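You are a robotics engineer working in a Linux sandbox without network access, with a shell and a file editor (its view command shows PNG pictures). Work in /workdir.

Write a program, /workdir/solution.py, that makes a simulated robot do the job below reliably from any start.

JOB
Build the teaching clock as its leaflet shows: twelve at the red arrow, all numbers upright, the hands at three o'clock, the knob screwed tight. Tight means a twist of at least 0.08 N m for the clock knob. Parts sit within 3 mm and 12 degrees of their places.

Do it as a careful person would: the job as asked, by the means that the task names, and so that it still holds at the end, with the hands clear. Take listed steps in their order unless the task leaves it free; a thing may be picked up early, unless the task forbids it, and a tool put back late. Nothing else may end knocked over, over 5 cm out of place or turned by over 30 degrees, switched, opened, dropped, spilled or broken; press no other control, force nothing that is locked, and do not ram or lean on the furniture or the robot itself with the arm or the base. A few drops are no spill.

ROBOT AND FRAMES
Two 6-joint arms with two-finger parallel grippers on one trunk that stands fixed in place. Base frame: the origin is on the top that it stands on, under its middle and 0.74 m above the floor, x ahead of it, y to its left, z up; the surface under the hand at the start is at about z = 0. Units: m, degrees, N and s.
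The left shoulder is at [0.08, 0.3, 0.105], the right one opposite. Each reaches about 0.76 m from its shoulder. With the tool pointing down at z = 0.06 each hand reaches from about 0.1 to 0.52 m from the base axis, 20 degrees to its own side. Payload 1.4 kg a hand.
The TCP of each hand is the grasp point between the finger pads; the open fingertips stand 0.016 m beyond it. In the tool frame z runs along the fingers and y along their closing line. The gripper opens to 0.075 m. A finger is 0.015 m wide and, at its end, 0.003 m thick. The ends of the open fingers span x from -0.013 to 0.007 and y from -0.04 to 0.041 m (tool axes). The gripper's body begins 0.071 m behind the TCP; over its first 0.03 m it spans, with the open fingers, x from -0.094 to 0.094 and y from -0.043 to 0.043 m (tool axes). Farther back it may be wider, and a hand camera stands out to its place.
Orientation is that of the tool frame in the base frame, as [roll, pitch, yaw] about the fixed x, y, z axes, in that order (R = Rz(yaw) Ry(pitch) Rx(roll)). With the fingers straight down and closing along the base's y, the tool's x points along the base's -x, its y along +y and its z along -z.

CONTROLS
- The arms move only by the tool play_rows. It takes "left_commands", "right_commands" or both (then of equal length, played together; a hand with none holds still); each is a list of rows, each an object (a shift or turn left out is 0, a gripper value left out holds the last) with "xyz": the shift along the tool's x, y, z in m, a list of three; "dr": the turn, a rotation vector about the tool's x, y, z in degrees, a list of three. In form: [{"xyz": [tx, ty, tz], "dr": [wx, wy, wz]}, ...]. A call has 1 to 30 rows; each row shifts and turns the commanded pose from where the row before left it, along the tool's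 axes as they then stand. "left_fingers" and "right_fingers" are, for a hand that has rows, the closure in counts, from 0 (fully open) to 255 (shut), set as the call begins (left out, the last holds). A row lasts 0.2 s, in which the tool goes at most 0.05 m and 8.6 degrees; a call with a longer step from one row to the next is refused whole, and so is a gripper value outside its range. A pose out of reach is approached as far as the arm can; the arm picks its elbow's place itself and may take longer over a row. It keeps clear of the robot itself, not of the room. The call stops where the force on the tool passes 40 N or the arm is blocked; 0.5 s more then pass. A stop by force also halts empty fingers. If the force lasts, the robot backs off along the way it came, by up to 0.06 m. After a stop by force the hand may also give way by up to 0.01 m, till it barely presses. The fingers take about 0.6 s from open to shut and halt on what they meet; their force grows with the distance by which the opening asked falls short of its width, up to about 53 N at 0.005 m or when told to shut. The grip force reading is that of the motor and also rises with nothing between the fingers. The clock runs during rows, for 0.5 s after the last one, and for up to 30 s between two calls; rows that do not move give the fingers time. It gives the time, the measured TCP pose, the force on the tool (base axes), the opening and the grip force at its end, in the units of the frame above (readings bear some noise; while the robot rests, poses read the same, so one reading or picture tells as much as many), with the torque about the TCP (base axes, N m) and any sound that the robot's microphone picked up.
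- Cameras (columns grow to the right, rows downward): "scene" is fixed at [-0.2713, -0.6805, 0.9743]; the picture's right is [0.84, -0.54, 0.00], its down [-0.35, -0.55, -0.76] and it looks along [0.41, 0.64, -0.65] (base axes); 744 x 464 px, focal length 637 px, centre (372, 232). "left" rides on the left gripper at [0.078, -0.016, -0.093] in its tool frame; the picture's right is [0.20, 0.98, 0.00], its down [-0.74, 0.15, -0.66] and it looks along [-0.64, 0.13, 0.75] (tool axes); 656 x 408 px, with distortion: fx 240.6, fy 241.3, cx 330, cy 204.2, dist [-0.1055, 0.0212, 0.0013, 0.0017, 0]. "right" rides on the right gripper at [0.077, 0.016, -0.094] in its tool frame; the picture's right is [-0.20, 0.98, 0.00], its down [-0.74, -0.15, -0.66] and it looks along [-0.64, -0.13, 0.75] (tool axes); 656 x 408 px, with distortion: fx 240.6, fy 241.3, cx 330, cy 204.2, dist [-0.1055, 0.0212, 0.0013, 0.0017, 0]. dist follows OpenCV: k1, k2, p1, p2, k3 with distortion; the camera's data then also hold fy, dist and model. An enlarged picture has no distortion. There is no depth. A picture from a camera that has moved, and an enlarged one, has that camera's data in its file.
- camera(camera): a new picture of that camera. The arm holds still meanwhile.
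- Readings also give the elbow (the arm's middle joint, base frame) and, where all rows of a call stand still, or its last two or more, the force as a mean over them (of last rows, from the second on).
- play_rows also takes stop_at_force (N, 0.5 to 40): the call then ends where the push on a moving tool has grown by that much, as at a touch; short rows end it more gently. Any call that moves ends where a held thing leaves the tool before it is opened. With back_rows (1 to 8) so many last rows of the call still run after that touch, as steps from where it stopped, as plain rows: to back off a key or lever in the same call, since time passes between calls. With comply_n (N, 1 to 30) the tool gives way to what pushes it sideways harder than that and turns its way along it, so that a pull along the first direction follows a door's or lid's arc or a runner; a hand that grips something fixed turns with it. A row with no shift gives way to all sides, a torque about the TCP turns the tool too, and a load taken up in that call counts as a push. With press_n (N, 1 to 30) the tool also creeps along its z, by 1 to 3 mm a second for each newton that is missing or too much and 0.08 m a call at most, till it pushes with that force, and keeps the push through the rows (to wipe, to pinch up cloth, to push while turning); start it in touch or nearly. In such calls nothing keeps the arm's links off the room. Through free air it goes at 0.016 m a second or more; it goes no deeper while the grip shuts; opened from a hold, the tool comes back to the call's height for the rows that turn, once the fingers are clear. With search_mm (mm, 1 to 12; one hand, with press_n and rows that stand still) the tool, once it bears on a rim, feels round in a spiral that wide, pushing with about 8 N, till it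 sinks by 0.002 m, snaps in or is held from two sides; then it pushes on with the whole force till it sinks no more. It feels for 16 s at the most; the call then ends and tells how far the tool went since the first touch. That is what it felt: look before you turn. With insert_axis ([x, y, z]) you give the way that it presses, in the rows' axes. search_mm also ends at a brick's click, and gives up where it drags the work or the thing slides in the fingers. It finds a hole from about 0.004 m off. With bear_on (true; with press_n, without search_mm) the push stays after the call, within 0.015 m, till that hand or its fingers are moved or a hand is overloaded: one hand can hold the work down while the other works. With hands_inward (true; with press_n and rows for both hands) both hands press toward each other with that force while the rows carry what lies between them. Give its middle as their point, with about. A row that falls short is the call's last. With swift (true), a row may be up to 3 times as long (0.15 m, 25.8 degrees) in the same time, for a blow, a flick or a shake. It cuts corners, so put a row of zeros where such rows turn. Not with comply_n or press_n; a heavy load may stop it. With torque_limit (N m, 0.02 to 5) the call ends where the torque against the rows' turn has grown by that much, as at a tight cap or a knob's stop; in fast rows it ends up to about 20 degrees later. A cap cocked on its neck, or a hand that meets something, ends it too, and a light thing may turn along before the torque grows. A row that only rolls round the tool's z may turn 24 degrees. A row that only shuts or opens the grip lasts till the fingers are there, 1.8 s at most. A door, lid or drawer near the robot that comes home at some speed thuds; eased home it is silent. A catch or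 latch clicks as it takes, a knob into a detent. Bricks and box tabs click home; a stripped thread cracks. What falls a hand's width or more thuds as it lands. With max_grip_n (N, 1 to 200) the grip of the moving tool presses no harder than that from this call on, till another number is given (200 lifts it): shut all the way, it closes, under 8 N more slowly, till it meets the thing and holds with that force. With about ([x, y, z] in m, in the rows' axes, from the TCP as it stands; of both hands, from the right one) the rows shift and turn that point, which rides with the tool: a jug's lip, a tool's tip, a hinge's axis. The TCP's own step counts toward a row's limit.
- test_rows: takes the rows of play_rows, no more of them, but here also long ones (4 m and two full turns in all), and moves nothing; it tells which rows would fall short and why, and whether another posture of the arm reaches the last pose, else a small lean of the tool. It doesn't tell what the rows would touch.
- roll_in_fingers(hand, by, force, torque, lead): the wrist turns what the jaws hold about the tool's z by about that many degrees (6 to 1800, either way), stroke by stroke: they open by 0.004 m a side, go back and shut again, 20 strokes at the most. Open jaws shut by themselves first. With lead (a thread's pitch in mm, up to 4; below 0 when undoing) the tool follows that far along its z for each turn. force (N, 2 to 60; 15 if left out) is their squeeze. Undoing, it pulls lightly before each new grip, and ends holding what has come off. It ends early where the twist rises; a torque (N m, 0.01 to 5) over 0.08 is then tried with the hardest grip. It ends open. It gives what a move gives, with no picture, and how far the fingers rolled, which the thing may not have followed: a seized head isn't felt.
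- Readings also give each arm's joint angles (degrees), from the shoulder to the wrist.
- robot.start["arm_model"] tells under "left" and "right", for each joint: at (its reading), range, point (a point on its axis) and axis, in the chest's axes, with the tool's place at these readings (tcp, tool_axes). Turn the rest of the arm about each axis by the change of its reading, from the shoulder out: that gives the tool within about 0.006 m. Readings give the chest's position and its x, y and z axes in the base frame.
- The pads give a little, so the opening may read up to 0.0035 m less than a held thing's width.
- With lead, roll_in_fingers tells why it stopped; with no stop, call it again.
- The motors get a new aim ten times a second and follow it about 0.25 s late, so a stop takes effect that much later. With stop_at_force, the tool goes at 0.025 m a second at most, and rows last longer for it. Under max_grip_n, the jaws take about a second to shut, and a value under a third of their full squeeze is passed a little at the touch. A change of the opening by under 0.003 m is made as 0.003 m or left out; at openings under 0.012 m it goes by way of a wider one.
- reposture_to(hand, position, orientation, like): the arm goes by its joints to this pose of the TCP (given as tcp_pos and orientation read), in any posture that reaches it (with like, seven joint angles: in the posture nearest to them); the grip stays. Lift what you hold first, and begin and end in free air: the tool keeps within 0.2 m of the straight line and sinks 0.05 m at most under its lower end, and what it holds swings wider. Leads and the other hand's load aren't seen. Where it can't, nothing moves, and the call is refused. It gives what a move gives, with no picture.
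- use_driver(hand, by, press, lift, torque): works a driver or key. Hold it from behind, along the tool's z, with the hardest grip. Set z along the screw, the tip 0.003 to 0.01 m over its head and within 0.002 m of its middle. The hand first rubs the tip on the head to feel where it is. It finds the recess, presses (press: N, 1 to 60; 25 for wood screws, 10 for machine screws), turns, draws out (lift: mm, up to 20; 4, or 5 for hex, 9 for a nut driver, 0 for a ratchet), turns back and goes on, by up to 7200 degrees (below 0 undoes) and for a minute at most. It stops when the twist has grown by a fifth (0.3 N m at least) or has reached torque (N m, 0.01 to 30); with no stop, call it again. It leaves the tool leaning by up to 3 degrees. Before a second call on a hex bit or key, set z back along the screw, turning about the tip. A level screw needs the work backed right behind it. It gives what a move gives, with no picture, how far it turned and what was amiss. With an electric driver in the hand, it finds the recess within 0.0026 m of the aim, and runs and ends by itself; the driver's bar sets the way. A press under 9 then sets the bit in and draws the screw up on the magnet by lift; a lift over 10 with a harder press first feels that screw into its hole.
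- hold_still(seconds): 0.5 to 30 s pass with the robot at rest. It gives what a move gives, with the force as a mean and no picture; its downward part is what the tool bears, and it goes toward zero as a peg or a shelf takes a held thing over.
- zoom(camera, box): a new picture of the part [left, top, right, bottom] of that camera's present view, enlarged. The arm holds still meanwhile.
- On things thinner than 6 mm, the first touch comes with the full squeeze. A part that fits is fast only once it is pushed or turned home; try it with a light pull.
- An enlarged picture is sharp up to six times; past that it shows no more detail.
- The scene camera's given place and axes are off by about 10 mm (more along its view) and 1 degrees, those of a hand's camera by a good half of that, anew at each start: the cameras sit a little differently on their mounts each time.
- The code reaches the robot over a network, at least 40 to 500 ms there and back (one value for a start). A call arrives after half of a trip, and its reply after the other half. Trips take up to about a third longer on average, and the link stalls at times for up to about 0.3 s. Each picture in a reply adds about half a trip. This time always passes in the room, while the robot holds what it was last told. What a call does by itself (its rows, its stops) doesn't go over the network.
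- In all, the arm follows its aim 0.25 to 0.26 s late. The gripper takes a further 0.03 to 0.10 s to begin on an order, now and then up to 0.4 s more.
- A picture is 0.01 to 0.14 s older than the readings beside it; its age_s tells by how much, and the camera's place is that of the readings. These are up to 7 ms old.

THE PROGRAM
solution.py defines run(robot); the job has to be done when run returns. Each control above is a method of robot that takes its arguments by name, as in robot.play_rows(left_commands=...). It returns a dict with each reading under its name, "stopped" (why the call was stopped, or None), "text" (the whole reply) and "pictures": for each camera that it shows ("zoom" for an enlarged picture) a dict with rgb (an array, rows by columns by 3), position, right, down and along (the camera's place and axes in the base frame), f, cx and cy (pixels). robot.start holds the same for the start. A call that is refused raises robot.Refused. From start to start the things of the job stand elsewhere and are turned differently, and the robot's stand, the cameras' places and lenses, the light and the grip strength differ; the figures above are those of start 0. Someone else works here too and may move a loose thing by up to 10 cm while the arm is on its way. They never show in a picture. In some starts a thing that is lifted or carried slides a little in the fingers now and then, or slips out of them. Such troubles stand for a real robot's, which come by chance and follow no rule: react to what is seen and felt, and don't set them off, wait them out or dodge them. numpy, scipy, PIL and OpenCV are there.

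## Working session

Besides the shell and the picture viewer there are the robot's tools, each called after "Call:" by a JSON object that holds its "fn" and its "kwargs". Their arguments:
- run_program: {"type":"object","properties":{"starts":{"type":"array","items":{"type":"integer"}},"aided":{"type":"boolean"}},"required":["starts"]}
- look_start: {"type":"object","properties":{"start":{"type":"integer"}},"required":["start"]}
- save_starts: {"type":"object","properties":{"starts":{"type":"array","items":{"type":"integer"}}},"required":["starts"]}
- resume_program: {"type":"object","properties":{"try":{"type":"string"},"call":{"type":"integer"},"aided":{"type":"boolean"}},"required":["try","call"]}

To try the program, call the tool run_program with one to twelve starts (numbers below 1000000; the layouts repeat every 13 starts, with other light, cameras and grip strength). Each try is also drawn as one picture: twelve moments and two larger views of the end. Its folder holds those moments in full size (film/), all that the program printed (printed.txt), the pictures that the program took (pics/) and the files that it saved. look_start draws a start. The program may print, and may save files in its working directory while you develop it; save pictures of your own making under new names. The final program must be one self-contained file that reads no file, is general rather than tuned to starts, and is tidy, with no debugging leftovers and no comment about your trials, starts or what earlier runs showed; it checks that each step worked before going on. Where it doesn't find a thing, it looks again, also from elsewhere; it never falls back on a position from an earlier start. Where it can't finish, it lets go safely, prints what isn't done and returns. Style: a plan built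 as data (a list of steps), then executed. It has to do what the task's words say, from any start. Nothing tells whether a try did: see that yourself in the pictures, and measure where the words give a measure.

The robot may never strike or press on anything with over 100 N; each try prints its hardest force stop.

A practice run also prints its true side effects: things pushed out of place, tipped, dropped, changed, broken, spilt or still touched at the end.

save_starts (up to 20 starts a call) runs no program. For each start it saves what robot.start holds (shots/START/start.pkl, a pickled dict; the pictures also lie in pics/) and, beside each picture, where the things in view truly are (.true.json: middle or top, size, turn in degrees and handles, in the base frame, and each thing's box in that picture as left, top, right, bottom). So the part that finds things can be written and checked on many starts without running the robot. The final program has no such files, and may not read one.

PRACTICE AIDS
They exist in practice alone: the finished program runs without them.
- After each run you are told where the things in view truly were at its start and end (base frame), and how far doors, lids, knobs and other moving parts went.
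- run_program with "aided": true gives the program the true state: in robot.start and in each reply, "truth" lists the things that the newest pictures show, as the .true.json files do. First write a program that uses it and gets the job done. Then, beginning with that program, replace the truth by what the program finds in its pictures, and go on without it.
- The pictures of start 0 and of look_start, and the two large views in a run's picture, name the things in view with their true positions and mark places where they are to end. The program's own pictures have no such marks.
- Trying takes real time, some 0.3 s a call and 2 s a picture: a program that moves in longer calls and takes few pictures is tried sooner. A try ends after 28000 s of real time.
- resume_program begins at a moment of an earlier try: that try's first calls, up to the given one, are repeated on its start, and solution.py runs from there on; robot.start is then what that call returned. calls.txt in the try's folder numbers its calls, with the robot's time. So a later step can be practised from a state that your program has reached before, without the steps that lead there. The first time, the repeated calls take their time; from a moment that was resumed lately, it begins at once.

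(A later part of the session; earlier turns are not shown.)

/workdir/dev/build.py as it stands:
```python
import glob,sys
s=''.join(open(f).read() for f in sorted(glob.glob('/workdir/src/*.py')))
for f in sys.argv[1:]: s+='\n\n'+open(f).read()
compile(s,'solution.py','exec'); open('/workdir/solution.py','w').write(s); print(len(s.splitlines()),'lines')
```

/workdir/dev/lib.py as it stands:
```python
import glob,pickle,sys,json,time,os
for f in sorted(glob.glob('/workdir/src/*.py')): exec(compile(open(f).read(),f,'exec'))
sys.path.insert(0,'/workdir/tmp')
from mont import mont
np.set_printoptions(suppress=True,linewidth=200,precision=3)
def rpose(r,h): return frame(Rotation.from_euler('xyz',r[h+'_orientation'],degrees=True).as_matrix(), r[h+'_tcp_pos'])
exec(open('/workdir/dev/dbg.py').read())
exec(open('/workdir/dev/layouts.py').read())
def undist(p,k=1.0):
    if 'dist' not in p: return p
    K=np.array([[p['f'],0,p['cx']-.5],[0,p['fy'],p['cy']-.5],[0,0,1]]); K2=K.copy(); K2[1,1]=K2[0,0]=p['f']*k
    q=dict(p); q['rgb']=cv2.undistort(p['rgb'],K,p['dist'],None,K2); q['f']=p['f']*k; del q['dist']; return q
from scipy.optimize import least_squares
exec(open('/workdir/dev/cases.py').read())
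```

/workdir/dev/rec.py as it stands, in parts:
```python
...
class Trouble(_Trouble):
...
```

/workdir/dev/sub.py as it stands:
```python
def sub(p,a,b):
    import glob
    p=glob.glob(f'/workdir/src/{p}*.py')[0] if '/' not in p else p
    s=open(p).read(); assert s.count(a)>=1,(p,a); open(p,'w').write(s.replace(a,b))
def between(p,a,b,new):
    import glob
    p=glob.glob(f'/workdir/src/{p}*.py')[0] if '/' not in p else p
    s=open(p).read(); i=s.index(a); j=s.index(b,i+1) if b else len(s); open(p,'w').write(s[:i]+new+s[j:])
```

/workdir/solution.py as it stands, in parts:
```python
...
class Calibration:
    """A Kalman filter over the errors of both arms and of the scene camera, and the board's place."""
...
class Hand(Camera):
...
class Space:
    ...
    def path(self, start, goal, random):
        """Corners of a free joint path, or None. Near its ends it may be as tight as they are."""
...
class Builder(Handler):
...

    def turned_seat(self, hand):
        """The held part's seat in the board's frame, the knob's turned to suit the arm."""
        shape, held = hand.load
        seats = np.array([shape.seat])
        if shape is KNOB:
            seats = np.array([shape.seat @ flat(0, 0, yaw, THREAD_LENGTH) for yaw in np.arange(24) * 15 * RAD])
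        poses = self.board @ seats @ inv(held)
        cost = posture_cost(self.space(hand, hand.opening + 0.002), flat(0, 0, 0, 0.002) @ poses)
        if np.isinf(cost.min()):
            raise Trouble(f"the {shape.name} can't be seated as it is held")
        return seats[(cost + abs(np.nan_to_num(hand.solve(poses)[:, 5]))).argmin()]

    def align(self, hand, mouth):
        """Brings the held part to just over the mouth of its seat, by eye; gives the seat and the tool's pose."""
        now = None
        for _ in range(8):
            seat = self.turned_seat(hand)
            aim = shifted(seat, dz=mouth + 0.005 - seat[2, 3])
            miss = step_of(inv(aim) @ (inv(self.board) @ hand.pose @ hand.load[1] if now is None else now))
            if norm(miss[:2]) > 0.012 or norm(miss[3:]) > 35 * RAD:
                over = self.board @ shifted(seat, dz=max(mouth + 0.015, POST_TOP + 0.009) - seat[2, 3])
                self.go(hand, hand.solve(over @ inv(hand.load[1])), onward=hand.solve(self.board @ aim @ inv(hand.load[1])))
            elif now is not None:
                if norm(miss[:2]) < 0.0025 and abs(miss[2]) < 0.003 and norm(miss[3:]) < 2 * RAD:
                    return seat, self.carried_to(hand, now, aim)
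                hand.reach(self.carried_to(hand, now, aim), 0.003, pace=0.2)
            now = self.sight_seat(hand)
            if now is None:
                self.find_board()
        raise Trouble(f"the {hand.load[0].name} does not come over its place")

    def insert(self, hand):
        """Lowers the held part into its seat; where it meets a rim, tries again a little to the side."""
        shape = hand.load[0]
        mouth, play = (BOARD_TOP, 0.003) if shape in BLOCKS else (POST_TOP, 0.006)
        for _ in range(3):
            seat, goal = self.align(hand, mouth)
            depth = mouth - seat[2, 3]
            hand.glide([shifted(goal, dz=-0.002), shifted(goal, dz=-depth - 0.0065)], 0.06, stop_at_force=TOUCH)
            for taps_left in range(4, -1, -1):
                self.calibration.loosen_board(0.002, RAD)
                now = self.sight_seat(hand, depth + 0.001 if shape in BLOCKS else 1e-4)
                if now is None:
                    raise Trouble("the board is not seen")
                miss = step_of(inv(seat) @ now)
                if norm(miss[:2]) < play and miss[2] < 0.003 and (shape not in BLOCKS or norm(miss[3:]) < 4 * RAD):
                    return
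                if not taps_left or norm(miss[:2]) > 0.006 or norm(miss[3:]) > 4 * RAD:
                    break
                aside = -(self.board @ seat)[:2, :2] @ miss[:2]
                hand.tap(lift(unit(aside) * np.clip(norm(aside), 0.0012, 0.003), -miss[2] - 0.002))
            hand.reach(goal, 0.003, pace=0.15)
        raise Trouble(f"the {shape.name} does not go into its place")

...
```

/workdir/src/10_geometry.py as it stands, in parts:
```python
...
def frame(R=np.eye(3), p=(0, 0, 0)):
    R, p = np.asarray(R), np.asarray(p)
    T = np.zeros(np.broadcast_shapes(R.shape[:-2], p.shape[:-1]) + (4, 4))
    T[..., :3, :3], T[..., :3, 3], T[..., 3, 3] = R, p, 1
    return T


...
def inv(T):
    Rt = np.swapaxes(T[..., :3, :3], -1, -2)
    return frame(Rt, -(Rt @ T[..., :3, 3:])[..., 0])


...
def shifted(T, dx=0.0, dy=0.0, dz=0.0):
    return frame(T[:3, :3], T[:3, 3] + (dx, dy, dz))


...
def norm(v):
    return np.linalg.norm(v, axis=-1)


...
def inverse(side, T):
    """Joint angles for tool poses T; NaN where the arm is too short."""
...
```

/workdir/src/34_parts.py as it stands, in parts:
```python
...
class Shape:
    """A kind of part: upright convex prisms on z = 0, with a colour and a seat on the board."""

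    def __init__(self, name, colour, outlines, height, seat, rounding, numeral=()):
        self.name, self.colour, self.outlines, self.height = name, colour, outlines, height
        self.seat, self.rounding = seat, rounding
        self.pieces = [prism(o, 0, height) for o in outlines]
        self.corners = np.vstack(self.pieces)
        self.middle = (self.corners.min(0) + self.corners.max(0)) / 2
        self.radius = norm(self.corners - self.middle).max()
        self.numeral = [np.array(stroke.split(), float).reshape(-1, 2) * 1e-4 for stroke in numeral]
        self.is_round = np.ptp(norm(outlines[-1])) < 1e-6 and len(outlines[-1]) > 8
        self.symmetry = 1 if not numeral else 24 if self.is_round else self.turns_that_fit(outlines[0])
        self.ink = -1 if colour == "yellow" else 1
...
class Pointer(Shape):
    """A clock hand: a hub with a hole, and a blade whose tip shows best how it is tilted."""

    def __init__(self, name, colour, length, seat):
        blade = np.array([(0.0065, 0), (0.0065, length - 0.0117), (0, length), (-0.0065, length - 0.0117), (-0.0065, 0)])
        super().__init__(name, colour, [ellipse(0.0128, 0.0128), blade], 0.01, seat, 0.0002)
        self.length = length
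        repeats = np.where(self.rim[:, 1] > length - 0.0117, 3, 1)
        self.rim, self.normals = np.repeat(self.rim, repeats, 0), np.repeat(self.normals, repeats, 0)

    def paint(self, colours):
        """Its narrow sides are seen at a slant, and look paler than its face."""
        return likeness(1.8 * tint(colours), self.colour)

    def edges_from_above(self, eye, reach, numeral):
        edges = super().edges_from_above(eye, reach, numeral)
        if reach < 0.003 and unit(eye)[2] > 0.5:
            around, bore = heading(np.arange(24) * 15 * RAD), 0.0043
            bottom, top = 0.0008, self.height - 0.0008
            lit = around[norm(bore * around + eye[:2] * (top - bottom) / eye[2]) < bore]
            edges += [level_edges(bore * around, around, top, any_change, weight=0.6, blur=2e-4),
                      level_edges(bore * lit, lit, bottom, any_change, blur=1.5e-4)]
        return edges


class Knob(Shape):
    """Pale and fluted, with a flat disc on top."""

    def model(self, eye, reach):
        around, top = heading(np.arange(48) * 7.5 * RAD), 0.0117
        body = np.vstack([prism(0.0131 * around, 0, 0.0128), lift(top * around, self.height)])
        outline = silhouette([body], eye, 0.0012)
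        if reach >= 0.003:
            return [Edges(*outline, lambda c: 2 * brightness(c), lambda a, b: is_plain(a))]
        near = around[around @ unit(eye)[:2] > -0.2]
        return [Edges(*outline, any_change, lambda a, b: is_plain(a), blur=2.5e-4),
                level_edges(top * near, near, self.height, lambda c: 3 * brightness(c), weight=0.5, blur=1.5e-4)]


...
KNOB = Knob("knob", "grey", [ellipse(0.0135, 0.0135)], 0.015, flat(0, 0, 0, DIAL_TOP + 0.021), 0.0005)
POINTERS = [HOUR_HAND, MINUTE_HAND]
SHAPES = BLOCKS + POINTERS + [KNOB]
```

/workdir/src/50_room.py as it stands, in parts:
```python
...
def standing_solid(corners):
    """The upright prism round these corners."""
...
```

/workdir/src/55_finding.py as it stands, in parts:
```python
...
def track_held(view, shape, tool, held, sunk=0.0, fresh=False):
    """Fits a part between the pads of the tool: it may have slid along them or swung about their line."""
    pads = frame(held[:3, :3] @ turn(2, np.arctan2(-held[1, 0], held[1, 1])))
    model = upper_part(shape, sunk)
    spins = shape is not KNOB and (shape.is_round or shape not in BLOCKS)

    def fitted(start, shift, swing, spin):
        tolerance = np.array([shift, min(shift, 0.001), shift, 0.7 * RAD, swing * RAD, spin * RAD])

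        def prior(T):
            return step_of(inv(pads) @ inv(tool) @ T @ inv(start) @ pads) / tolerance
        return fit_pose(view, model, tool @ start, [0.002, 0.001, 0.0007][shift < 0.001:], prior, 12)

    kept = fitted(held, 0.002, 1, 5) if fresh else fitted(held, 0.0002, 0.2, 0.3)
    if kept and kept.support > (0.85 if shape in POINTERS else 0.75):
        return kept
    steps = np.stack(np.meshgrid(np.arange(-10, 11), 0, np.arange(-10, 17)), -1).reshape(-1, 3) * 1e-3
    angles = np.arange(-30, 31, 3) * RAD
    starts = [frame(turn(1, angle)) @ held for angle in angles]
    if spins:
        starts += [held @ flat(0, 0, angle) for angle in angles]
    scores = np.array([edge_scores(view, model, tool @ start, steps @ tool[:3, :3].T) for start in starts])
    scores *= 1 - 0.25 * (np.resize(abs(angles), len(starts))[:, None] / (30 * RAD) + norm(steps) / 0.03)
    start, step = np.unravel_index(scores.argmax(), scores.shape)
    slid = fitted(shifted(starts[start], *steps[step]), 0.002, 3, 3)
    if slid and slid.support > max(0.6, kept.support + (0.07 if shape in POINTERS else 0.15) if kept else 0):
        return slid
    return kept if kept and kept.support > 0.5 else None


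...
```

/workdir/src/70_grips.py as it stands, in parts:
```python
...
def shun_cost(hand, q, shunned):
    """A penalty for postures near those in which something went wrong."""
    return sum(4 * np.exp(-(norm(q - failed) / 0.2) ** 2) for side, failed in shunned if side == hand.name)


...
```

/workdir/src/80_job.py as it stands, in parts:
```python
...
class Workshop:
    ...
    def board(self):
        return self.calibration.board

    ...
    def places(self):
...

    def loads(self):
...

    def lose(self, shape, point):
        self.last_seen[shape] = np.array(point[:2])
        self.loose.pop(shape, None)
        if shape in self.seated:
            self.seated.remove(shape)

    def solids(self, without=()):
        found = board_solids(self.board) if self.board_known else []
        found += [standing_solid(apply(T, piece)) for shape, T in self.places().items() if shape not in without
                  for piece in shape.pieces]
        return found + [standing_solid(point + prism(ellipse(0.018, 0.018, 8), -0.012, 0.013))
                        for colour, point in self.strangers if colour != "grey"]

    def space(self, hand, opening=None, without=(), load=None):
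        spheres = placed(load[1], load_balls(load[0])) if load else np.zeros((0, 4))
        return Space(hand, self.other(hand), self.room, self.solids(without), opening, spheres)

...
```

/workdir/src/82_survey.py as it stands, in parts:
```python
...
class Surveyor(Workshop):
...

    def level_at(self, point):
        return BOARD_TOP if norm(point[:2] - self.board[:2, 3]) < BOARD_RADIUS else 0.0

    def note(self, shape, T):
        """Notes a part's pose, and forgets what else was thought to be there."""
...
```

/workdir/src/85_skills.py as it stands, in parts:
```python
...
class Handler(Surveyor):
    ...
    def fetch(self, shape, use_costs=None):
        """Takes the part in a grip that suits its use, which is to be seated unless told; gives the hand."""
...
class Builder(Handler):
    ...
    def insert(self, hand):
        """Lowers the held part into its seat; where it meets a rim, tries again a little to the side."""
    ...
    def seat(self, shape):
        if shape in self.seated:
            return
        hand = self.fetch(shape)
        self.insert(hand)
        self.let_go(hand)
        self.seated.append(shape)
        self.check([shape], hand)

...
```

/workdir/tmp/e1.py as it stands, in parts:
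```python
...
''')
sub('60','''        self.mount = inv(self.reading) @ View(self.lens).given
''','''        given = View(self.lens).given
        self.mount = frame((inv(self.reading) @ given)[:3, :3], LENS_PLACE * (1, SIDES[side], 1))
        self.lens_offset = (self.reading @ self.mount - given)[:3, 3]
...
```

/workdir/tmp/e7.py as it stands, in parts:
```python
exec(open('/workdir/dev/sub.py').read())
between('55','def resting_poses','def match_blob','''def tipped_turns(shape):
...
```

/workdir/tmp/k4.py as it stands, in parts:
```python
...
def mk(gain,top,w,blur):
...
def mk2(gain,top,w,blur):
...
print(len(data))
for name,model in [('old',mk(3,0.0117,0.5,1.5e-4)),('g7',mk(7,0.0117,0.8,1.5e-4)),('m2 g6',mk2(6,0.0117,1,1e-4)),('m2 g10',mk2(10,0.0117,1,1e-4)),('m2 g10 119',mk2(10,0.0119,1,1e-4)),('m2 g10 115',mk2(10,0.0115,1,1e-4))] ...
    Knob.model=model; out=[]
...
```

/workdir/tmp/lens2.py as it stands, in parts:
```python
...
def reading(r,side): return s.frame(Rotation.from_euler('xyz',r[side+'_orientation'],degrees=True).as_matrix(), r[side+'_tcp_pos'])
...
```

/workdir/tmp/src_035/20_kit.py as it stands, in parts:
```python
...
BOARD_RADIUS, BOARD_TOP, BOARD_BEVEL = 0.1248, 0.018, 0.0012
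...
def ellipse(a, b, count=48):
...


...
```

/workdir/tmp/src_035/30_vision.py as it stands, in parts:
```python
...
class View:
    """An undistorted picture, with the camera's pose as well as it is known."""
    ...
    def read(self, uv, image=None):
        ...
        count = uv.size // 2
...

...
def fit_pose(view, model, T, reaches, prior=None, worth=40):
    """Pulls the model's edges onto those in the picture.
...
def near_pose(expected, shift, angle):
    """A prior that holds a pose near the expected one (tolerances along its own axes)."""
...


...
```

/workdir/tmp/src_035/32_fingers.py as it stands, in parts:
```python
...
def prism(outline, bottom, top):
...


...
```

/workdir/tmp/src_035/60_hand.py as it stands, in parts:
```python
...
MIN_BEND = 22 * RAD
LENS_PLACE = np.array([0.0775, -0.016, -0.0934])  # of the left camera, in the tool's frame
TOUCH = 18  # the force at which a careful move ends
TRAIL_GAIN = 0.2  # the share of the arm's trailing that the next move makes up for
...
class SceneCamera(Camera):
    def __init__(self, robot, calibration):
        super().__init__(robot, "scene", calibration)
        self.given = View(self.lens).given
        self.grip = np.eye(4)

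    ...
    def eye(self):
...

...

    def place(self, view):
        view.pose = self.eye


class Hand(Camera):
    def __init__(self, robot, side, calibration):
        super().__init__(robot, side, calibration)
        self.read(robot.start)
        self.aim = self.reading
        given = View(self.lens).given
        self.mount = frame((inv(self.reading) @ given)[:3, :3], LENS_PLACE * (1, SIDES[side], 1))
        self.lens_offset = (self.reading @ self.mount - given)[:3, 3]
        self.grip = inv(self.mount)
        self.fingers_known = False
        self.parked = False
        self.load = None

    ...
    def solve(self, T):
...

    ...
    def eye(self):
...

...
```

```bash
cd /workdir && python - <<'EOF'
s=open('tmp/k4.py').read()
s=s[:s.index("for name,model in")]+'''
for name,model in [('old',mk(3,0.0117,0.5,1.5e-4)),('m2 g6',mk2(6,0.0117,1,1e-4))]:
    Knob.model=model; out=[]
    for r,c,ref,v,fresh in data:
        if fresh:
            f=track_held(v,KNOB,c['tool'],c['held'],0,True); cur=inv(c['tool'])@f.pose; continue
        row=[]
        for dx,dz in ((0,0),(0,1.5),(0,-1.5),(0,3),(0,-3),(2,0),(-2,0),(0,5),(0,-5)):
            S=c['tool']@shifted(cur,dx*1e-3,0,dz*1e-3); f=fit_pose(v,KNOB.model,S,[0.001,0.0007],near_pose(S,0.0002,0.003),12); row.append(f.support if f else 0)
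        out.append(row)
    print(name); print(np.percentile(out,[0,10,50,90,100],axis=0))
'''
exec(s)
EOF
```

```text
53
old
[[0.404 0.278 0.14  0.144 0.    0.    0.017 0.105 0.   ]
 [0.626 0.358 0.586 0.179 0.145 0.142 0.057 0.197 0.087]
 [0.734 0.614 0.707 0.259 0.323 0.2   0.14  0.301 0.148]
 [0.772 0.721 0.762 0.418 0.544 0.312 0.551 0.451 0.253]
 [0.777 0.777 0.788 0.778 0.637 0.462 0.619 0.507 0.393]]
m2 g6
[[0.514 0.246 0.246 0.139 0.048 0.132 0.049 0.227 0.081]
 [0.645 0.386 0.669 0.216 0.154 0.164 0.097 0.254 0.149]
 [0.757 0.652 0.733 0.274 0.239 0.239 0.197 0.4   0.219]
 [0.83  0.743 0.824 0.357 0.54  0.325 0.558 0.476 0.364]
 [0.894 0.794 0.862 0.711 0.662 0.573 0.738 0.494 0.525]]
```

```bash
cd /workdir && cat > tmp/e.py <<'EOF'
exec(open('/workdir/dev/sub.py').read())
sub('60',"LENS_PLACE = np.array([0.0775, -0.016, -0.0934])  # of the left camera, in the tool's frame\n","")
between('60','        given = View(self.lens).given\n        self.mount','        self.grip = inv(self.mount)','''        self.mount = inv(self.reading) @ View(self.lens).given
        self.lens_offsets = {}  # equations for them, one set for each reading that was followed by a picture
''')
sub('60','''    def place(self, view):
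        if not hasattr(view, "q"):
            q = inverse(self.name, shifted(view.given, *self.lens_offset) @ inv(self.mount))
''','''    def reading_for(self, given):
        """The reading that goes with a picture's given pose, which is offset from it on the tool and in the base."""
        equations = np.hstack([self.reading[:3, :3], np.eye(3), (given - self.reading)[:3, 3:]])
        self.lens_offsets.setdefault(self.reply["clock"], equations)
        rows = np.vstack([0.2 * np.eye(7)[3:6], *self.lens_offsets.values()])
        weights = np.ones((len(rows), 1))
        for _ in range(6):
            offsets = np.linalg.lstsq(weights * rows[:, :6], weights * rows[:, 6:], rcond=None)[0]
            weights = 1 / np.maximum(abs(rows[:, :6] @ offsets - rows[:, 6:]) / 3e-4, 1)
        return shifted(given, *-offsets[3:, 0]) @ inv(frame(self.mount[:3, :3], offsets[:3, 0]))

    def place(self, view):
        if not hasattr(view, "q"):
            q = inverse(self.name, self.reading_for(view.given))
''')
sub('34','''    """A kind of part: upright convex prisms on z = 0, with a colour and a seat on the board."""
''','''    """A kind of part: upright convex prisms on z = 0, with a colour and a seat on the board."""

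    clear_support = 0.75  # from this on, a held part is where it was in the fingers
    slide_margin = 0.15  # by this much another place in the fingers has to fit better
''')
sub('34','''shows best how it is tilted."""
''','''shows best how it is tilted."""

    clear_support, slide_margin = 0.85, 0.07
''')
sub('34','''with a flat disc on top."""
''','''with a flat disc on top."""

    clear_support, slide_margin = 0.6, 0.25
''')
sub('55','kept.support > (0.85 if shape in POINTERS else 0.75)','kept.support > shape.clear_support')
sub('55','kept.support + (0.07 if shape in POINTERS else 0.15) if kept','kept.support + shape.slide_margin if kept')
sub('55','return kept if kept and kept.support > 0.5 else None','return kept if kept and kept.support > 0.65 - shape.slide_margin else None')
sub('55','return kept if kept and kept.support > 0.65 - shape.slide_margin else None','return kept if kept and kept.support > min(0.5, 0.65 - shape.slide_margin) else None')
# strangers on the board
sub('82','''    def level_at(self, point):
        return BOARD_TOP if norm(point[:2] - self.board[:2, 3]) < BOARD_RADIUS else 0.0

''','')
sub('80','''    def lose(self, shape, point):''','''    def level_at(self, point):
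        return BOARD_TOP if norm(point[:2] - self.board[:2, 3]) < BOARD_RADIUS else 0.0

    def lose(self, shape, point):''')
between('80','        return found + [standing_solid(point','    def space(','''        missing = {shape.colour for shape in SHAPES if shape not in [*self.places(), *self.loads()]}
        return found + [standing_solid(point + prism(ellipse(0.018, 0.018, 8), -0.012, 0.013))
                        for colour, point in self.strangers
                        if colour != "grey" and (colour in missing or not self.level_at(point))]

''')
# shun the posture in which seating failed
sub('85','''        hand = self.fetch(shape)
        self.insert(hand)
''','''        hand = self.fetch(shape)
        self.shunned.append((hand.name, hand.solve(self.board @ shape.seat @ inv(hand.load[1]))))
        self.insert(hand)
''')
sub('70','''    return sum(4 * np.exp(-(norm(q - failed) / 0.2) ** 2) for side, failed in shunned if side == hand.name)''','''    return sum(4 * np.exp(-(norm(q - failed) / 0.2) ** 2) for side, failed in shunned
               if side == hand.name and np.isfinite(failed).all())''')
EOF
python tmp/e.py && grep -n "shunned" src/*.py | cut -c1-170
```

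```text
src/70_grips.py:83:def shun_cost(hand, q, shunned):
src/70_grips.py:85:    return sum(4 * np.exp(-(norm(q - failed) / 0.2) ** 2) for side, failed in shunned
src/70_grips.py:110:def posture_cost(space, poses, shunned=()):
src/70_grips.py:122:        tried = shun_cost(space.hand, q, shunned)
src/80_job.py:25:        self.shunned = []  # postures in which something went wrong
src/80_job.py:78:            self.shunned.append((hand.name, ends[-1]))
src/80_job.py:91:        best = q[np.argmax(gap - 0.0006 * np.arange(len(q)) - 0.01 * shun_cost(hand, q, self.shunned))]
src/80_job.py:147:        cost = cost + shun_cost(hand, q, self.shunned)
src/85_skills.py:28:            cost[..., widths == width] += posture_cost(space, poses[..., widths == width, :, :], self.shunned)
src/85_skills.py:42:        return not grips or all(self.grip_costs(hand, shape, T, grips, GRIP_PLAY).min() + len(self.shunned) > AWKWARD
src/85_skills.py:138:        self.shunned.append((hand.name, hand.solve(goal())))
src/85_skills.py:147:        self.shunned.pop()
src/85_skills.py:188:            cost = posture_cost(space, places @ rest @ inv(held), self.shunned) + 2 * norm(places[:, :2, 3] - hand.pose[:2, 3])
src/85_skills.py:250:                cost = posture_cost(spaces[0], poses, self.shunned) + 3 * (1 + poses[:, 2, 2]) + 150 * aside
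src/85_skills.py:252:                cost += posture_cost(spaces[1], frame(p=PUSH_LENGTH * direction) @ poses, self.shunned)
src/85_skills.py:261:        self.shunned.append((hand.name, hand.solve(stroke.pose)))
src/85_skills.py:271:        self.shunned.clear()
src/85_skills.py:374:        self.shunned.append((hand.name, hand.solve(self.board @ shape.seat @ inv(hand.load[1]))))
src/85_skills.py:406:                q, cost = hand.solve(poses), np.tile(posture_cost(space, poses, self.shunned), 2)
src/90_plan.py:43:    builder.shunned.clear()
```

```bash
cd /workdir && cat > tmp/e.py <<'EOF'
exec(open('/workdir/dev/sub.py').read())
sub('85','''        self.shunned.append((hand.name, hand.solve(self.board @ shape.seat @ inv(hand.load[1]))))
''','')
sub('85','''    def turned_seat(self, hand):''','''    def seating_trouble(self, hand, words):
        """Shuns the posture in which the held part was to be seated."""
        shape, held = hand.load
        self.shunned.append((hand.name, hand.solve(self.board @ shape.seat @ inv(held))))
        return Trouble(f"the {shape.name} {words}")

    def turned_seat(self, hand):''')
sub('85','''raise Trouble(f"the {shape.name} can't be seated as it is held")''','''raise self.seating_trouble(hand, "can't be seated as it is held")''')
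sub('85','''raise Trouble(f"the {hand.load[0].name} does not come over its place")''','''raise self.seating_trouble(hand, "does not come over its place")''')
sub('85','''raise Trouble(f"the {shape.name} does not go into its place")''','''raise self.seating_trouble(hand, "does not go into its place")''')
EOF
python tmp/e.py && python dev/build.py dev/rec.py && cat > tmp/lens3.py <<'EOF'
import pickle,sys,glob,numpy as np
sys.path.insert(0,'/workdir')
import solution as s
np.set_printoptions(suppress=True,precision=2,linewidth=200)
class R: pass
for d in sorted(glob.glob('runs/037_*')):
    start,log=pickle.load(open(d+'/log.pkl','rb'))
    r=R(); r.start=start
    for side in ('left','right'):
        h=s.Hand(r,side,s.Calibration()); e=[]
        for n,k,rep in log:
            if n=='play_rows' and side+'_commands' in k: h.read(rep)
            if n=='zoom' and k['camera']==side:
                p=dict(rep['pictures']['zoom'],rgb=np.zeros((2,2,3))); e.append(s.norm((h.reading_for(s.View(p).given)-h.reading)[:3,3])*1e3)
        print(d,side,len(e),np.percentile(e,[50,90,99,100]),np.array(e[:6]))
EOF
python tmp/lens3.py
```

```text
3014 lines
runs/037_start52 left 195 [0.28 0.52 1.09 1.45] [0.06 0.12 0.49 0.49 0.49 0.32]
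runs/037_start52 right 48 [0.29 0.66 2.34 2.39] [0.04 0.19 0.18 0.25 0.21 2.18]
runs/037_start53 left 135 [0.33 0.63 0.87 0.88] [0.02 0.1  0.32 0.61 0.64 0.88]
runs/037_start53 right 42 [0.41 1.11 1.29 1.31] [0.02 0.36 0.2  0.22 0.22 0.38]
runs/037_start55 left 151 [0.32 0.63 1.14 1.29] [0.05 0.16 0.35 0.35 0.34 0.6 ]
runs/037_start55 right 31 [0.4  0.89 0.9  0.9 ] [0.04 0.59 0.12 0.17 0.23 0.39]
runs/037_start57 left 170 [0.3  0.57 1.06 1.35] [0.02 0.09 0.45 0.46 0.46 0.22]
runs/037_start57 right 26 [0.18 0.32 0.44 0.47] [0.02 0.33 0.29 0.3  0.3  0.3 ]
runs/037_start59 left 1047 [0.33 0.61 1.03 1.43] [0.04 0.19 0.38 0.44 0.46 0.48]
runs/037_start59 right 40 [0.36 0.99 1.3  1.46] [0.01 0.19 0.59 0.6  0.69 0.17]
runs/037_start61 left 123 [0.32 0.59 2.2  2.69] [0.04 0.16 0.19 0.2  0.2  0.28]
runs/037_start61 right 107 [0.3  0.49 1.01 1.53] [0.02 0.02 0.41 0.33 0.33 0.37]
```

Call:
{"fn": "run_program", "kwargs": {"starts": [59,54,56,58,60,62,63,64]}}

```text
start 59: the program ran to its end; ended at 875 s after 513 calls; force stops 0; side effects: none; picture: runs/038_start59/film.png
truly, at the start (base frame, m): clock board middle [0.307, 0.156, 0.025], turned -136.0 degrees; number one block middle [0.017, 0.129, 0.013], turned 156.0 degrees; number two block middle [0.458, 0.397, 0.013], turned 61.0 degrees; number three block middle [0.045, -0.125, 0.013], turned -103.0 degrees; number four block middle [0.615, 0.379, 0.013], turned -74.0 degrees; number five block middle [-0.049, 0.079, 0.013], turned 160.0 degrees; number six block middle [0.131, 0.221, 0.013], turned 56.0 degrees; number eight block middle [0.208, -0.008, 0.013], turned -5.0 degrees; number nine block middle [0.312, 0.582, 0.013], turned 33.0 degrees; number ten block middle [0.153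, 0.063, 0.013], turned -170.0 degrees; number eleven block middle [0.47, 0.288, 0.013], turned 22.0 degrees; number twelve block middle [0.185, 0.376, 0.013], turned 135.0 degrees; hour hand middle [0.235, 0.501, 0.005], turned 90.0 degrees; minute hand middle [0.099, -0.046, 0.005], turned -125.0 degrees; clock knob middle [0.343, 0.358, 0.008], turned 168.0 degrees; teaching clock leaflet middle [0.59, 0.057, 0.133], turned -133.0 degrees
truly, at the end (base frame, m): clock board middle [0.308, 0.156, 0.025], turned -138.0 degrees; number one block middle [0.328, 0.063, 0.022], turned -139.0 degrees; number two block middle [0.279, 0.066, 0.022], turned -137.0 degrees; number three block middle [0.238, 0.093, 0.022], turned -138.0 degrees; number four block middle [0.215, 0.136, 0.022], turned -138.0 degrees; number five block middle [0.218, 0.186, 0.022], turned -138.0 degrees; number six block middle [0.245, 0.226, 0.022], turned -137.0 degrees; number seven block middle [0.288, 0.249, 0.022], turned -138.0 degrees; number eight block middle [0.337, 0.246, 0.022], turned -138.0 degrees; number nine block middle [0.379, 0.22, 0.022], turned -138.0 degrees; number ten block middle [0.401, 0.176, 0.022], turned -139.0 degrees; number eleven block middle [0.399, 0.127, 0.022], turned -139.0 degrees; number twelve block middle [0.371, 0.086, 0.022], turned -138.0 degrees; hour hand middle [0.297, 0.145, 0.024], turned 132.0 degrees; minute hand middle [0.326, 0.135, 0.033], turned -140.0 degrees; clock knob middle [0.308, 0.156, 0.048], turned 50.0 degrees
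513 calls 188 pics 41 cpu; ['226:the left hand does not get to its goal', '229:the left arm does not get there: no free way']

start 54: the program ran to its end; ended at 788 s after 505 calls; force stops 0; side effects: none; picture: runs/038_start54/film.png
truly, at the start (base frame, m): clock board middle [0.375, 0.122, 0.025], turned -43.0 degrees; number two block middle [0.682, 0.292, 0.013], turned -35.0 degrees; number three block middle [0.139, -0.175, 0.013], turned -47.0 degrees; number four block middle [0.345, 0.35, 0.013], turned -9.0 degrees; number five block middle [0.183, -0.004, 0.013], turned 45.0 degrees; number six block middle [0.146, -0.051, 0.013], turned 158.0 degrees; number seven block middle [0.578, 0.229, 0.013], turned 27.0 degrees; number eight block middle [0.265, -0.05, 0.013], turned 81.0 degrees; number nine block middle [0.469, 0.355, 0.013], turned 163.0 degrees; number ten block middle [0.27, 0.31, 0.013], turned -11.0 degrees; number eleven block middle [0.437, 0.297, 0.013], turned -64.0 degrees; number twelve block middle [0.504, 0.464, 0.013], turned -112.0 degrees; hour hand middle [0.405, 0.487, 0.005], turned 150.0 degrees; minute hand middle [0.079, -0.08, 0.005], turned -131.0 degrees; clock knob middle [0.436, 0.419, 0.008], turned 113.0 degrees; teaching clock leaflet middle [0.54, -0.077, 0.133], turned -134.0 degrees
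truly, at the end (base frame, m): clock board middle [0.376, 0.122, 0.025], turned -43.0 degrees; number one block middle [0.466, 0.149, 0.022], turned -43.0 degrees; number two block middle [0.468, 0.099, 0.022], turned -43.0 degrees; number three block middle [0.445, 0.057, 0.022], turned -43.0 degrees; number four block middle [0.403, 0.031, 0.022], turned -44.0 degrees; number five block middle [0.354, 0.03, 0.022], turned -43.0 degrees; number six block middle [0.311, 0.053, 0.022], turned -43.0 degrees; number seven block middle [0.285, 0.095, 0.022], turned -43.0 degrees; number eight block middle [0.284, 0.144, 0.022], turned -43.0 degrees; number nine block middle [0.307, 0.187, 0.022], turned -43.0 degrees; number ten block middle [0.348, 0.213, 0.022], turned -43.0 degrees; number eleven block middle [0.397, 0.214, 0.022], turned -43.0 degrees; number twelve block middle [0.44, 0.191, 0.022], turned -43.0 degrees; hour hand middle [0.388, 0.111, 0.024], turned -131.0 degrees; minute hand middle [0.394, 0.142, 0.033], turned -41.0 degrees; clock knob middle [0.376, 0.122, 0.048], turned 4.0 degrees
505 calls 196 pics 41 cpu; []

start 56: the program ran to its end; ended at 1399 s after 789 calls; force stops 0; side effects: none; picture: runs/038_start56/film.png
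truly, at the start (base frame, m): clock board middle [0.418, 0.078, 0.025], turned -24.0 degrees; number one block middle [0.63, -0.259, 0.013], turned -97.0 degrees; number two block middle [0.175, -0.255, 0.013], turned 113.0 degrees; number three block middle [0.645, 0.157, 0.013], turned -144.0 degrees; number four block middle [0.213, -0.18, 0.013], turned 104.0 degrees; number five block middle [0.446, -0.179, 0.013], turned 61.0 degrees; number six block middle [0.701, 0.043, 0.013], turned 147.0 degrees; number seven block middle [0.098, -0.142, 0.013], turned 161.0 degrees; number eight block middle [0.664, -0.082, 0.013], turned 74.0 degrees; number nine block middle [0.214, 0.017, 0.013], turned -150.0 degrees; number ten block middle [0.326, -0.173, 0.013], turned 106.0 degrees; number eleven block middle [0.025, -0.144, 0.013], turned -113.0 degrees; number twelve block middle [0.088, 0.024, 0.013], turned 45.0 degrees; hour hand middle [0.211, -0.071, 0.005], turned -177.0 degrees; minute hand middle [0.779, 0.078, 0.005], turned 13.0 degrees; clock knob middle [0.214, 0.196, 0.008], turned -13.0 degrees
truly, at the end (base frame, m): clock board middle [0.419, 0.079, 0.025], turned -26.0 degrees; number one block middle [0.496, 0.133, 0.022], turned -26.0 degrees; number two block middle [0.513, 0.087, 0.022], turned -25.0 degrees; number three block middle [0.504, 0.038, 0.022], turned -24.0 degrees; number four block middle [0.473, 0.001, 0.022], turned -26.0 degrees; number five block middle [0.426, -0.015, 0.022], turned -26.0 degrees; number six block middle [0.377, -0.006, 0.022], turned -25.0 degrees; number seven block middle [0.34, 0.026, 0.022], turned -26.0 degrees; number eight block middle [0.324, 0.071, 0.022], turned -26.0 degrees; number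 nine block middle [0.333, 0.12, 0.022], turned -26.0 degrees; number ten block middle [0.365, 0.158, 0.022], turned -26.0 degrees; number eleven block middle [0.411, 0.174, 0.022], turned -25.0 degrees; number twelve block middle [0.459, 0.166, 0.022], turned -25.0 degrees; hour hand middle [0.433, 0.072, 0.024], turned -116.0 degrees; minute hand middle [0.433, 0.102, 0.033], turned -32.0 degrees; clock knob middle [0.419, 0.079, 0.048], turned 54.0 degrees
789 calls 274 pics 150 cpu; []

start 58: the program ran to its end; ended at 704 s after 502 calls; force stops 0; side effects: none; picture: runs/038_start58/film.png
truly, at the start (base frame, m): clock board middle [0.35, 0.378, 0.025], turned -85.0 degrees; number one block middle [0.159, 0.265, 0.013], turned 91.0 degrees; number two block middle [0.116, 0.462, 0.013], turned 119.0 degrees; number three block middle [0.445, 0.133, 0.013], turned 28.0 degrees; number four block middle [0.072, 0.669, 0.013], turned 93.0 degrees; number five block middle [0.137, 0.071, 0.013], turned 77.0 degrees; number six block middle [0.323, 0.199, 0.013], turned 158.0 degrees; number seven block middle [0.264, 0.709, 0.013], turned 99.0 degrees; number eight block middle [0.258, 0.162, 0.013], turned -145.0 degrees; number nine block middle [0.446, 0.658, 0.013], turned -173.0 degrees; number ten block middle [0.152, 0.36, 0.013], turned 116.0 degrees; number eleven block middle [0.188, 0.802, 0.013], turned 104.0 degrees; number twelve block middle [0.271, 0.636, 0.013], turned 151.0 degrees; hour hand middle [0.194, 0.564, 0.005], turned 168.0 degrees; minute hand middle [0.288, 0.063, 0.005], turned -59.0 degrees; clock knob middle [0.296, 0.551, 0.008], turned -7.0 degrees
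truly, at the end (base frame, m): clock board middle [0.35, 0.378, 0.025], turned -85.0 degrees; number one block middle [0.435, 0.338, 0.022], turned -85.0 degrees; number two block middle [0.405, 0.3, 0.022], turned -84.0 degrees; number three block middle [0.357, 0.284, 0.022], turned -85.0 degrees; number four block middle [0.31, 0.293, 0.022], turned -85.0 degrees; number five block middle [0.272, 0.324, 0.022], turned -83.0 degrees; number six block middle [0.255, 0.37, 0.022], turned -85.0 degrees; number seven block middle [0.264, 0.418, 0.022], turned -85.0 degrees; number eight block middle [0.295, 0.455, 0.022], turned -85.0 degrees; number nine block middle [0.342, 0.472, 0.022], turned -85.0 degrees; number ten block middle [0.39, 0.464, 0.022], turned -84.0 degrees; number eleven block middle [0.428, 0.432, 0.022], turned -85.0 degrees; number twelve block middle [0.444, 0.387, 0.022], turned -85.0 degrees; hour hand middle [0.352, 0.362, 0.024], turned -175.0 degrees; minute hand middle [0.377, 0.379, 0.033], turned -89.0 degrees; clock knob middle [0.35, 0.378, 0.048], turned -80.0 degrees
502 calls 191 pics 43 cpu; ['65:the left arm does not get there: no free way', '282:the left arm does not get there: no free way', '283:the left arm does not get there: no free way', '285:the left arm does not get there: stopped in row 23 (left han', '286:the left arm does not get there: no free way', '287:the left arm does not get there: no free way', '288:the left arm does not get there: no free way']

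start 60: the program ran to its end; ended at 774 s after 534 calls; force stops 0; side effects: none; picture: runs/038_start60/film.png
truly, at the start (base frame, m): clock board middle [0.361, 0.171, 0.025], turned -96.0 degrees; number one block middle [0.058, -0.1, 0.013], turned 29.0 degrees; number two block middle [0.122, 0.114, 0.013], turned -153.0 degrees; number three block middle [0.379, -0.015, 0.013], turned 38.0 degrees; number four block middle [0.235, 0.463, 0.013], turned 20.0 degrees; number five block middle [0.183, 0.266, 0.013], turned 102.0 degrees; number six block middle [0.094, 0.014, 0.013], turned 121.0 degrees; number eight block middle [0.461, -0.067, 0.013], turned -124.0 degrees; number nine block middle [0.257, 0.558, 0.013], turned -104.0 degrees; number ten block middle [0.31, -0.021, 0.013], turned -176.0 degrees; number eleven block middle [0.492, 0.348, 0.013], turned 165.0 degrees; number twelve block middle [0.36, 0.435, 0.013], turned 11.0 degrees; hour hand middle [0.248, 0.372, 0.005], turned -24.0 degrees; minute hand middle [0.148, -0.116, 0.005], turned -69.0 degrees; clock knob middle [0.428, 0.367, 0.008], turned 143.0 degrees; long wall middle [0.307, -0.31, 0.041], turned -90.0 degrees
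truly, at the end (base frame, m): clock board middle [0.361, 0.171, 0.025], turned -96.0 degrees; number one block middle [0.438, 0.116, 0.022], turned -96.0 degrees; number two block middle [0.399, 0.085, 0.022], turned -95.0 degrees; number three block middle [0.351, 0.078, 0.022], turned -96.0 degrees; number four block middle [0.305, 0.095, 0.022], turned -96.0 degrees; number five block middle [0.274, 0.133, 0.022], turned -96.0 degrees; number six block middle [0.267, 0.181, 0.022], turned -95.0 degrees; number seven block middle [0.284, 0.227, 0.022], turned -97.0 degrees; number eight block middle [0.322, 0.258, 0.022], turned -96.0 degrees; number nine block middle [0.371, 0.266, 0.022], turned -96.0 degrees; number ten block middle [0.417, 0.249, 0.022], turned -96.0 degrees; number eleven block middle [0.448, 0.21, 0.022], turned -97.0 degrees; number twelve block middle [0.456, 0.162, 0.022], turned -96.0 degrees; hour hand middle [0.36, 0.155, 0.024], turned 175.0 degrees; minute hand middle [0.388, 0.167, 0.033], turned -98.0 degrees; clock knob middle [0.361, 0.171, 0.048], turned 53.0 degrees
534 calls 200 pics 45 cpu; ['206:the left arm was stopped: out of reach', '209:the left arm does not get there: no free way', '210:the left arm does not get there: no free way']

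start 62: the program ran to its end; ended at 858 s after 521 calls; force stops 0; side effects: none; picture: runs/038_start62/film.png
truly, at the start (base frame, m): clock board middle [0.345, -0.009, 0.025], turned -93.0 degrees; number one block middle [0.151, -0.017, 0.013], turned -112.0 degrees; number two block middle [0.281, 0.312, 0.013], turned 176.0 degrees; number three block middle [0.405, -0.197, 0.013], turned -35.0 degrees; number four block middle [0.184, 0.355, 0.013], turned 49.0 degrees; number five block middle [0.428, -0.261, 0.013], turned 52.0 degrees; number six block middle [0.292, -0.188, 0.013], turned -62.0 degrees; number seven block middle [0.266, 0.436, 0.013], turned 152.0 degrees; number eight block middle [0.036, -0.123, 0.013], turned -143.0 degrees; number nine block middle [0.369, 0.158, 0.013], turned 158.0 degrees; number ten block middle [0.488, -0.23, 0.013], turned 165.0 degrees; number eleven block middle [0.334, 0.26, 0.013], turned 82.0 degrees; number twelve block middle [0.109, 0.093, 0.013], turned -12.0 degrees; hour hand middle [0.223, 0.191, 0.005], turned -125.0 degrees; minute hand middle [0.213, -0.263, 0.005], turned -97.0 degrees; clock knob middle [0.537, 0.321, 0.008], turned 54.0 degrees
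truly, at the end (base frame, m): clock board middle [0.345, -0.009, 0.025], turned -93.0 degrees; number one block middle [0.424, -0.061, 0.022], turned -93.0 degrees; number two block middle [0.388, -0.093, 0.022], turned -91.0 degrees; number three block middle [0.34, -0.104, 0.022], turned -93.0 degrees; number four block middle [0.294, -0.088, 0.022], turned -93.0 degrees; number five block middle [0.26, -0.051, 0.022], turned -93.0 degrees; number six block middle [0.25, -0.004, 0.022], turned -93.0 degrees; number seven block middle [0.266, 0.044, 0.022], turned -91.0 degrees; number eight block middle [0.302, 0.076, 0.022], turned -93.0 degrees; number nine block middle [0.35, 0.086, 0.022], turned -93.0 degrees; number ten block middle [0.397, 0.07, 0.022], turned -92.0 degrees; number eleven block middle [0.43, 0.035, 0.022], turned -94.0 degrees; number twelve block middle [0.44, -0.014, 0.022], turned -94.0 degrees; hour hand middle [0.345, -0.024, 0.024], turned 177.0 degrees; minute hand middle [0.372, -0.012, 0.033], turned -96.0 degrees; clock knob middle [0.345, -0.009, 0.048], turned 141.0 degrees
521 calls 192 pics 59 cpu; []

start 63: the program ran to its end; ended at 789 s after 499 calls; force stops 0; side effects: none; picture: runs/038_start63/film.png
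truly, at the start (base frame, m): clock board middle [0.302, 0.157, 0.025], turned -97.0 degrees; number one block middle [0.166, -0.042, 0.013], turned 64.0 degrees; number two block middle [0.41, 0.548, 0.013], turned 119.0 degrees; number three block middle [0.33, -0.093, 0.013], turned 15.0 degrees; number four block middle [0.361, 0.496, 0.013], turned -86.0 degrees; number five block middle [0.251, -0.094, 0.013], turned -77.0 degrees; number six block middle [0.494, -0.185, 0.013], turned -11.0 degrees; number seven block middle [0.492, 0.434, 0.013], turned 153.0 degrees; number eight block middle [0.112, -0.125, 0.013], turned -81.0 degrees; number nine block middle [0.508, 0.326, 0.013], turned 66.0 degrees; number ten block middle [0.528, -0.08, 0.013], turned -126.0 degrees; number eleven block middle [0.38, 0.359, 0.013], turned 71.0 degrees; number twelve block middle [0.084, 0.546, 0.013], turned -156.0 degrees; hour hand middle [0.159, 0.53, 0.005], turned -178.0 degrees; minute hand middle [0.217, -0.173, 0.005], turned -109.0 degrees; clock knob middle [0.258, 0.455, 0.008], turned -87.0 degrees
truly, at the end (base frame, m): clock board middle [0.302, 0.156, 0.025], turned -97.0 degrees; number one block middle [0.378, 0.099, 0.022], turned -98.0 degrees; number two block middle [0.339, 0.068, 0.022], turned -97.0 degrees; number three block middle [0.289, 0.062, 0.022], turned -98.0 degrees; number four block middle [0.244, 0.081, 0.022], turned -98.0 degrees; number five block middle [0.214, 0.12, 0.022], turned -97.0 degrees; number six block middle [0.208, 0.169, 0.022], turned -98.0 degrees; number seven block middle [0.227, 0.214, 0.022], turned -97.0 degrees; number eight block middle [0.265, 0.243, 0.022], turned -98.0 degrees; number nine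 block middle [0.313, 0.25, 0.022], turned -97.0 degrees; number ten block middle [0.359, 0.232, 0.022], turned -97.0 degrees; number eleven block middle [0.39, 0.193, 0.022], turned -97.0 degrees; number twelve block middle [0.396, 0.144, 0.022], turned -98.0 degrees; hour hand middle [0.3, 0.14, 0.024], turned 172.0 degrees; minute hand middle [0.328, 0.151, 0.033], turned -103.0 degrees; clock knob middle [0.302, 0.156, 0.048], turned 163.0 degrees
499 calls 191 pics 40 cpu; []

start 64: the program ran to its end; ended at 949 s after 521 calls; force stops 0; side effects: none; picture: runs/038_start64/film.png
truly, at the start (base frame, m): clock board middle [0.342, 0.18, 0.025], turned -93.0 degrees; number one block middle [0.26, -0.047, 0.013], turned -146.0 degrees; number two block middle [0.162, 0.261, 0.013], turned -155.0 degrees; number three block middle [0.465, 0.008, 0.013], turned -24.0 degrees; number four block middle [0.445, 0.442, 0.013], turned -166.0 degrees; number five block middle [0.129, 0.169, 0.013], turned 117.0 degrees; number six block middle [0.058, -0.071, 0.013], turned 27.0 degrees; number seven block middle [0.226, 0.568, 0.013], turned 138.0 degrees; number eight block middle [0.452, -0.068, 0.013], turned 3.0 degrees; number nine block middle [0.306, 0.528, 0.013], turned -123.0 degrees; number ten block middle [0.468, -0.155, 0.013], turned 139.0 degrees; number eleven block middle [0.206, 0.452, 0.013], turned 169.0 degrees; number twelve block middle [0.117, 0.478, 0.013], turned -38.0 degrees; hour hand middle [0.318, 0.428, 0.005], turned 37.0 degrees; minute hand middle [0.215, -0.133, 0.005], turned -121.0 degrees; clock knob middle [0.514, 0.53, 0.008], turned -101.0 degrees
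truly, at the end (base frame, m): clock board middle [0.342, 0.18, 0.025], turned -93.0 degrees; number one block middle [0.422, 0.129, 0.022], turned -93.0 degrees; number two block middle [0.385, 0.096, 0.022], turned -92.0 degrees; number three block middle [0.337, 0.085, 0.022], turned -93.0 degrees; number four block middle [0.291, 0.1, 0.022], turned -92.0 degrees; number five block middle [0.258, 0.137, 0.022], turned -95.0 degrees; number six block middle [0.247, 0.185, 0.022], turned -93.0 degrees; number seven block middle [0.262, 0.232, 0.022], turned -93.0 degrees; number eight block middle [0.3, 0.264, 0.022], turned -93.0 degrees; number nine block middle [0.347, 0.274, 0.022], turned -93.0 degrees; number ten block middle [0.394, 0.259, 0.022], turned -93.0 degrees; number eleven block middle [0.427, 0.222, 0.022], turned -93.0 degrees; number twelve block middle [0.437, 0.175, 0.022], turned -93.0 degrees; hour hand middle [0.341, 0.164, 0.024], turned 177.0 degrees; minute hand middle [0.369, 0.176, 0.033], turned -97.0 degrees; clock knob middle [0.342, 0.18, 0.048], turned 91.0 degrees
521 calls 193 pics 41 cpu; []
```

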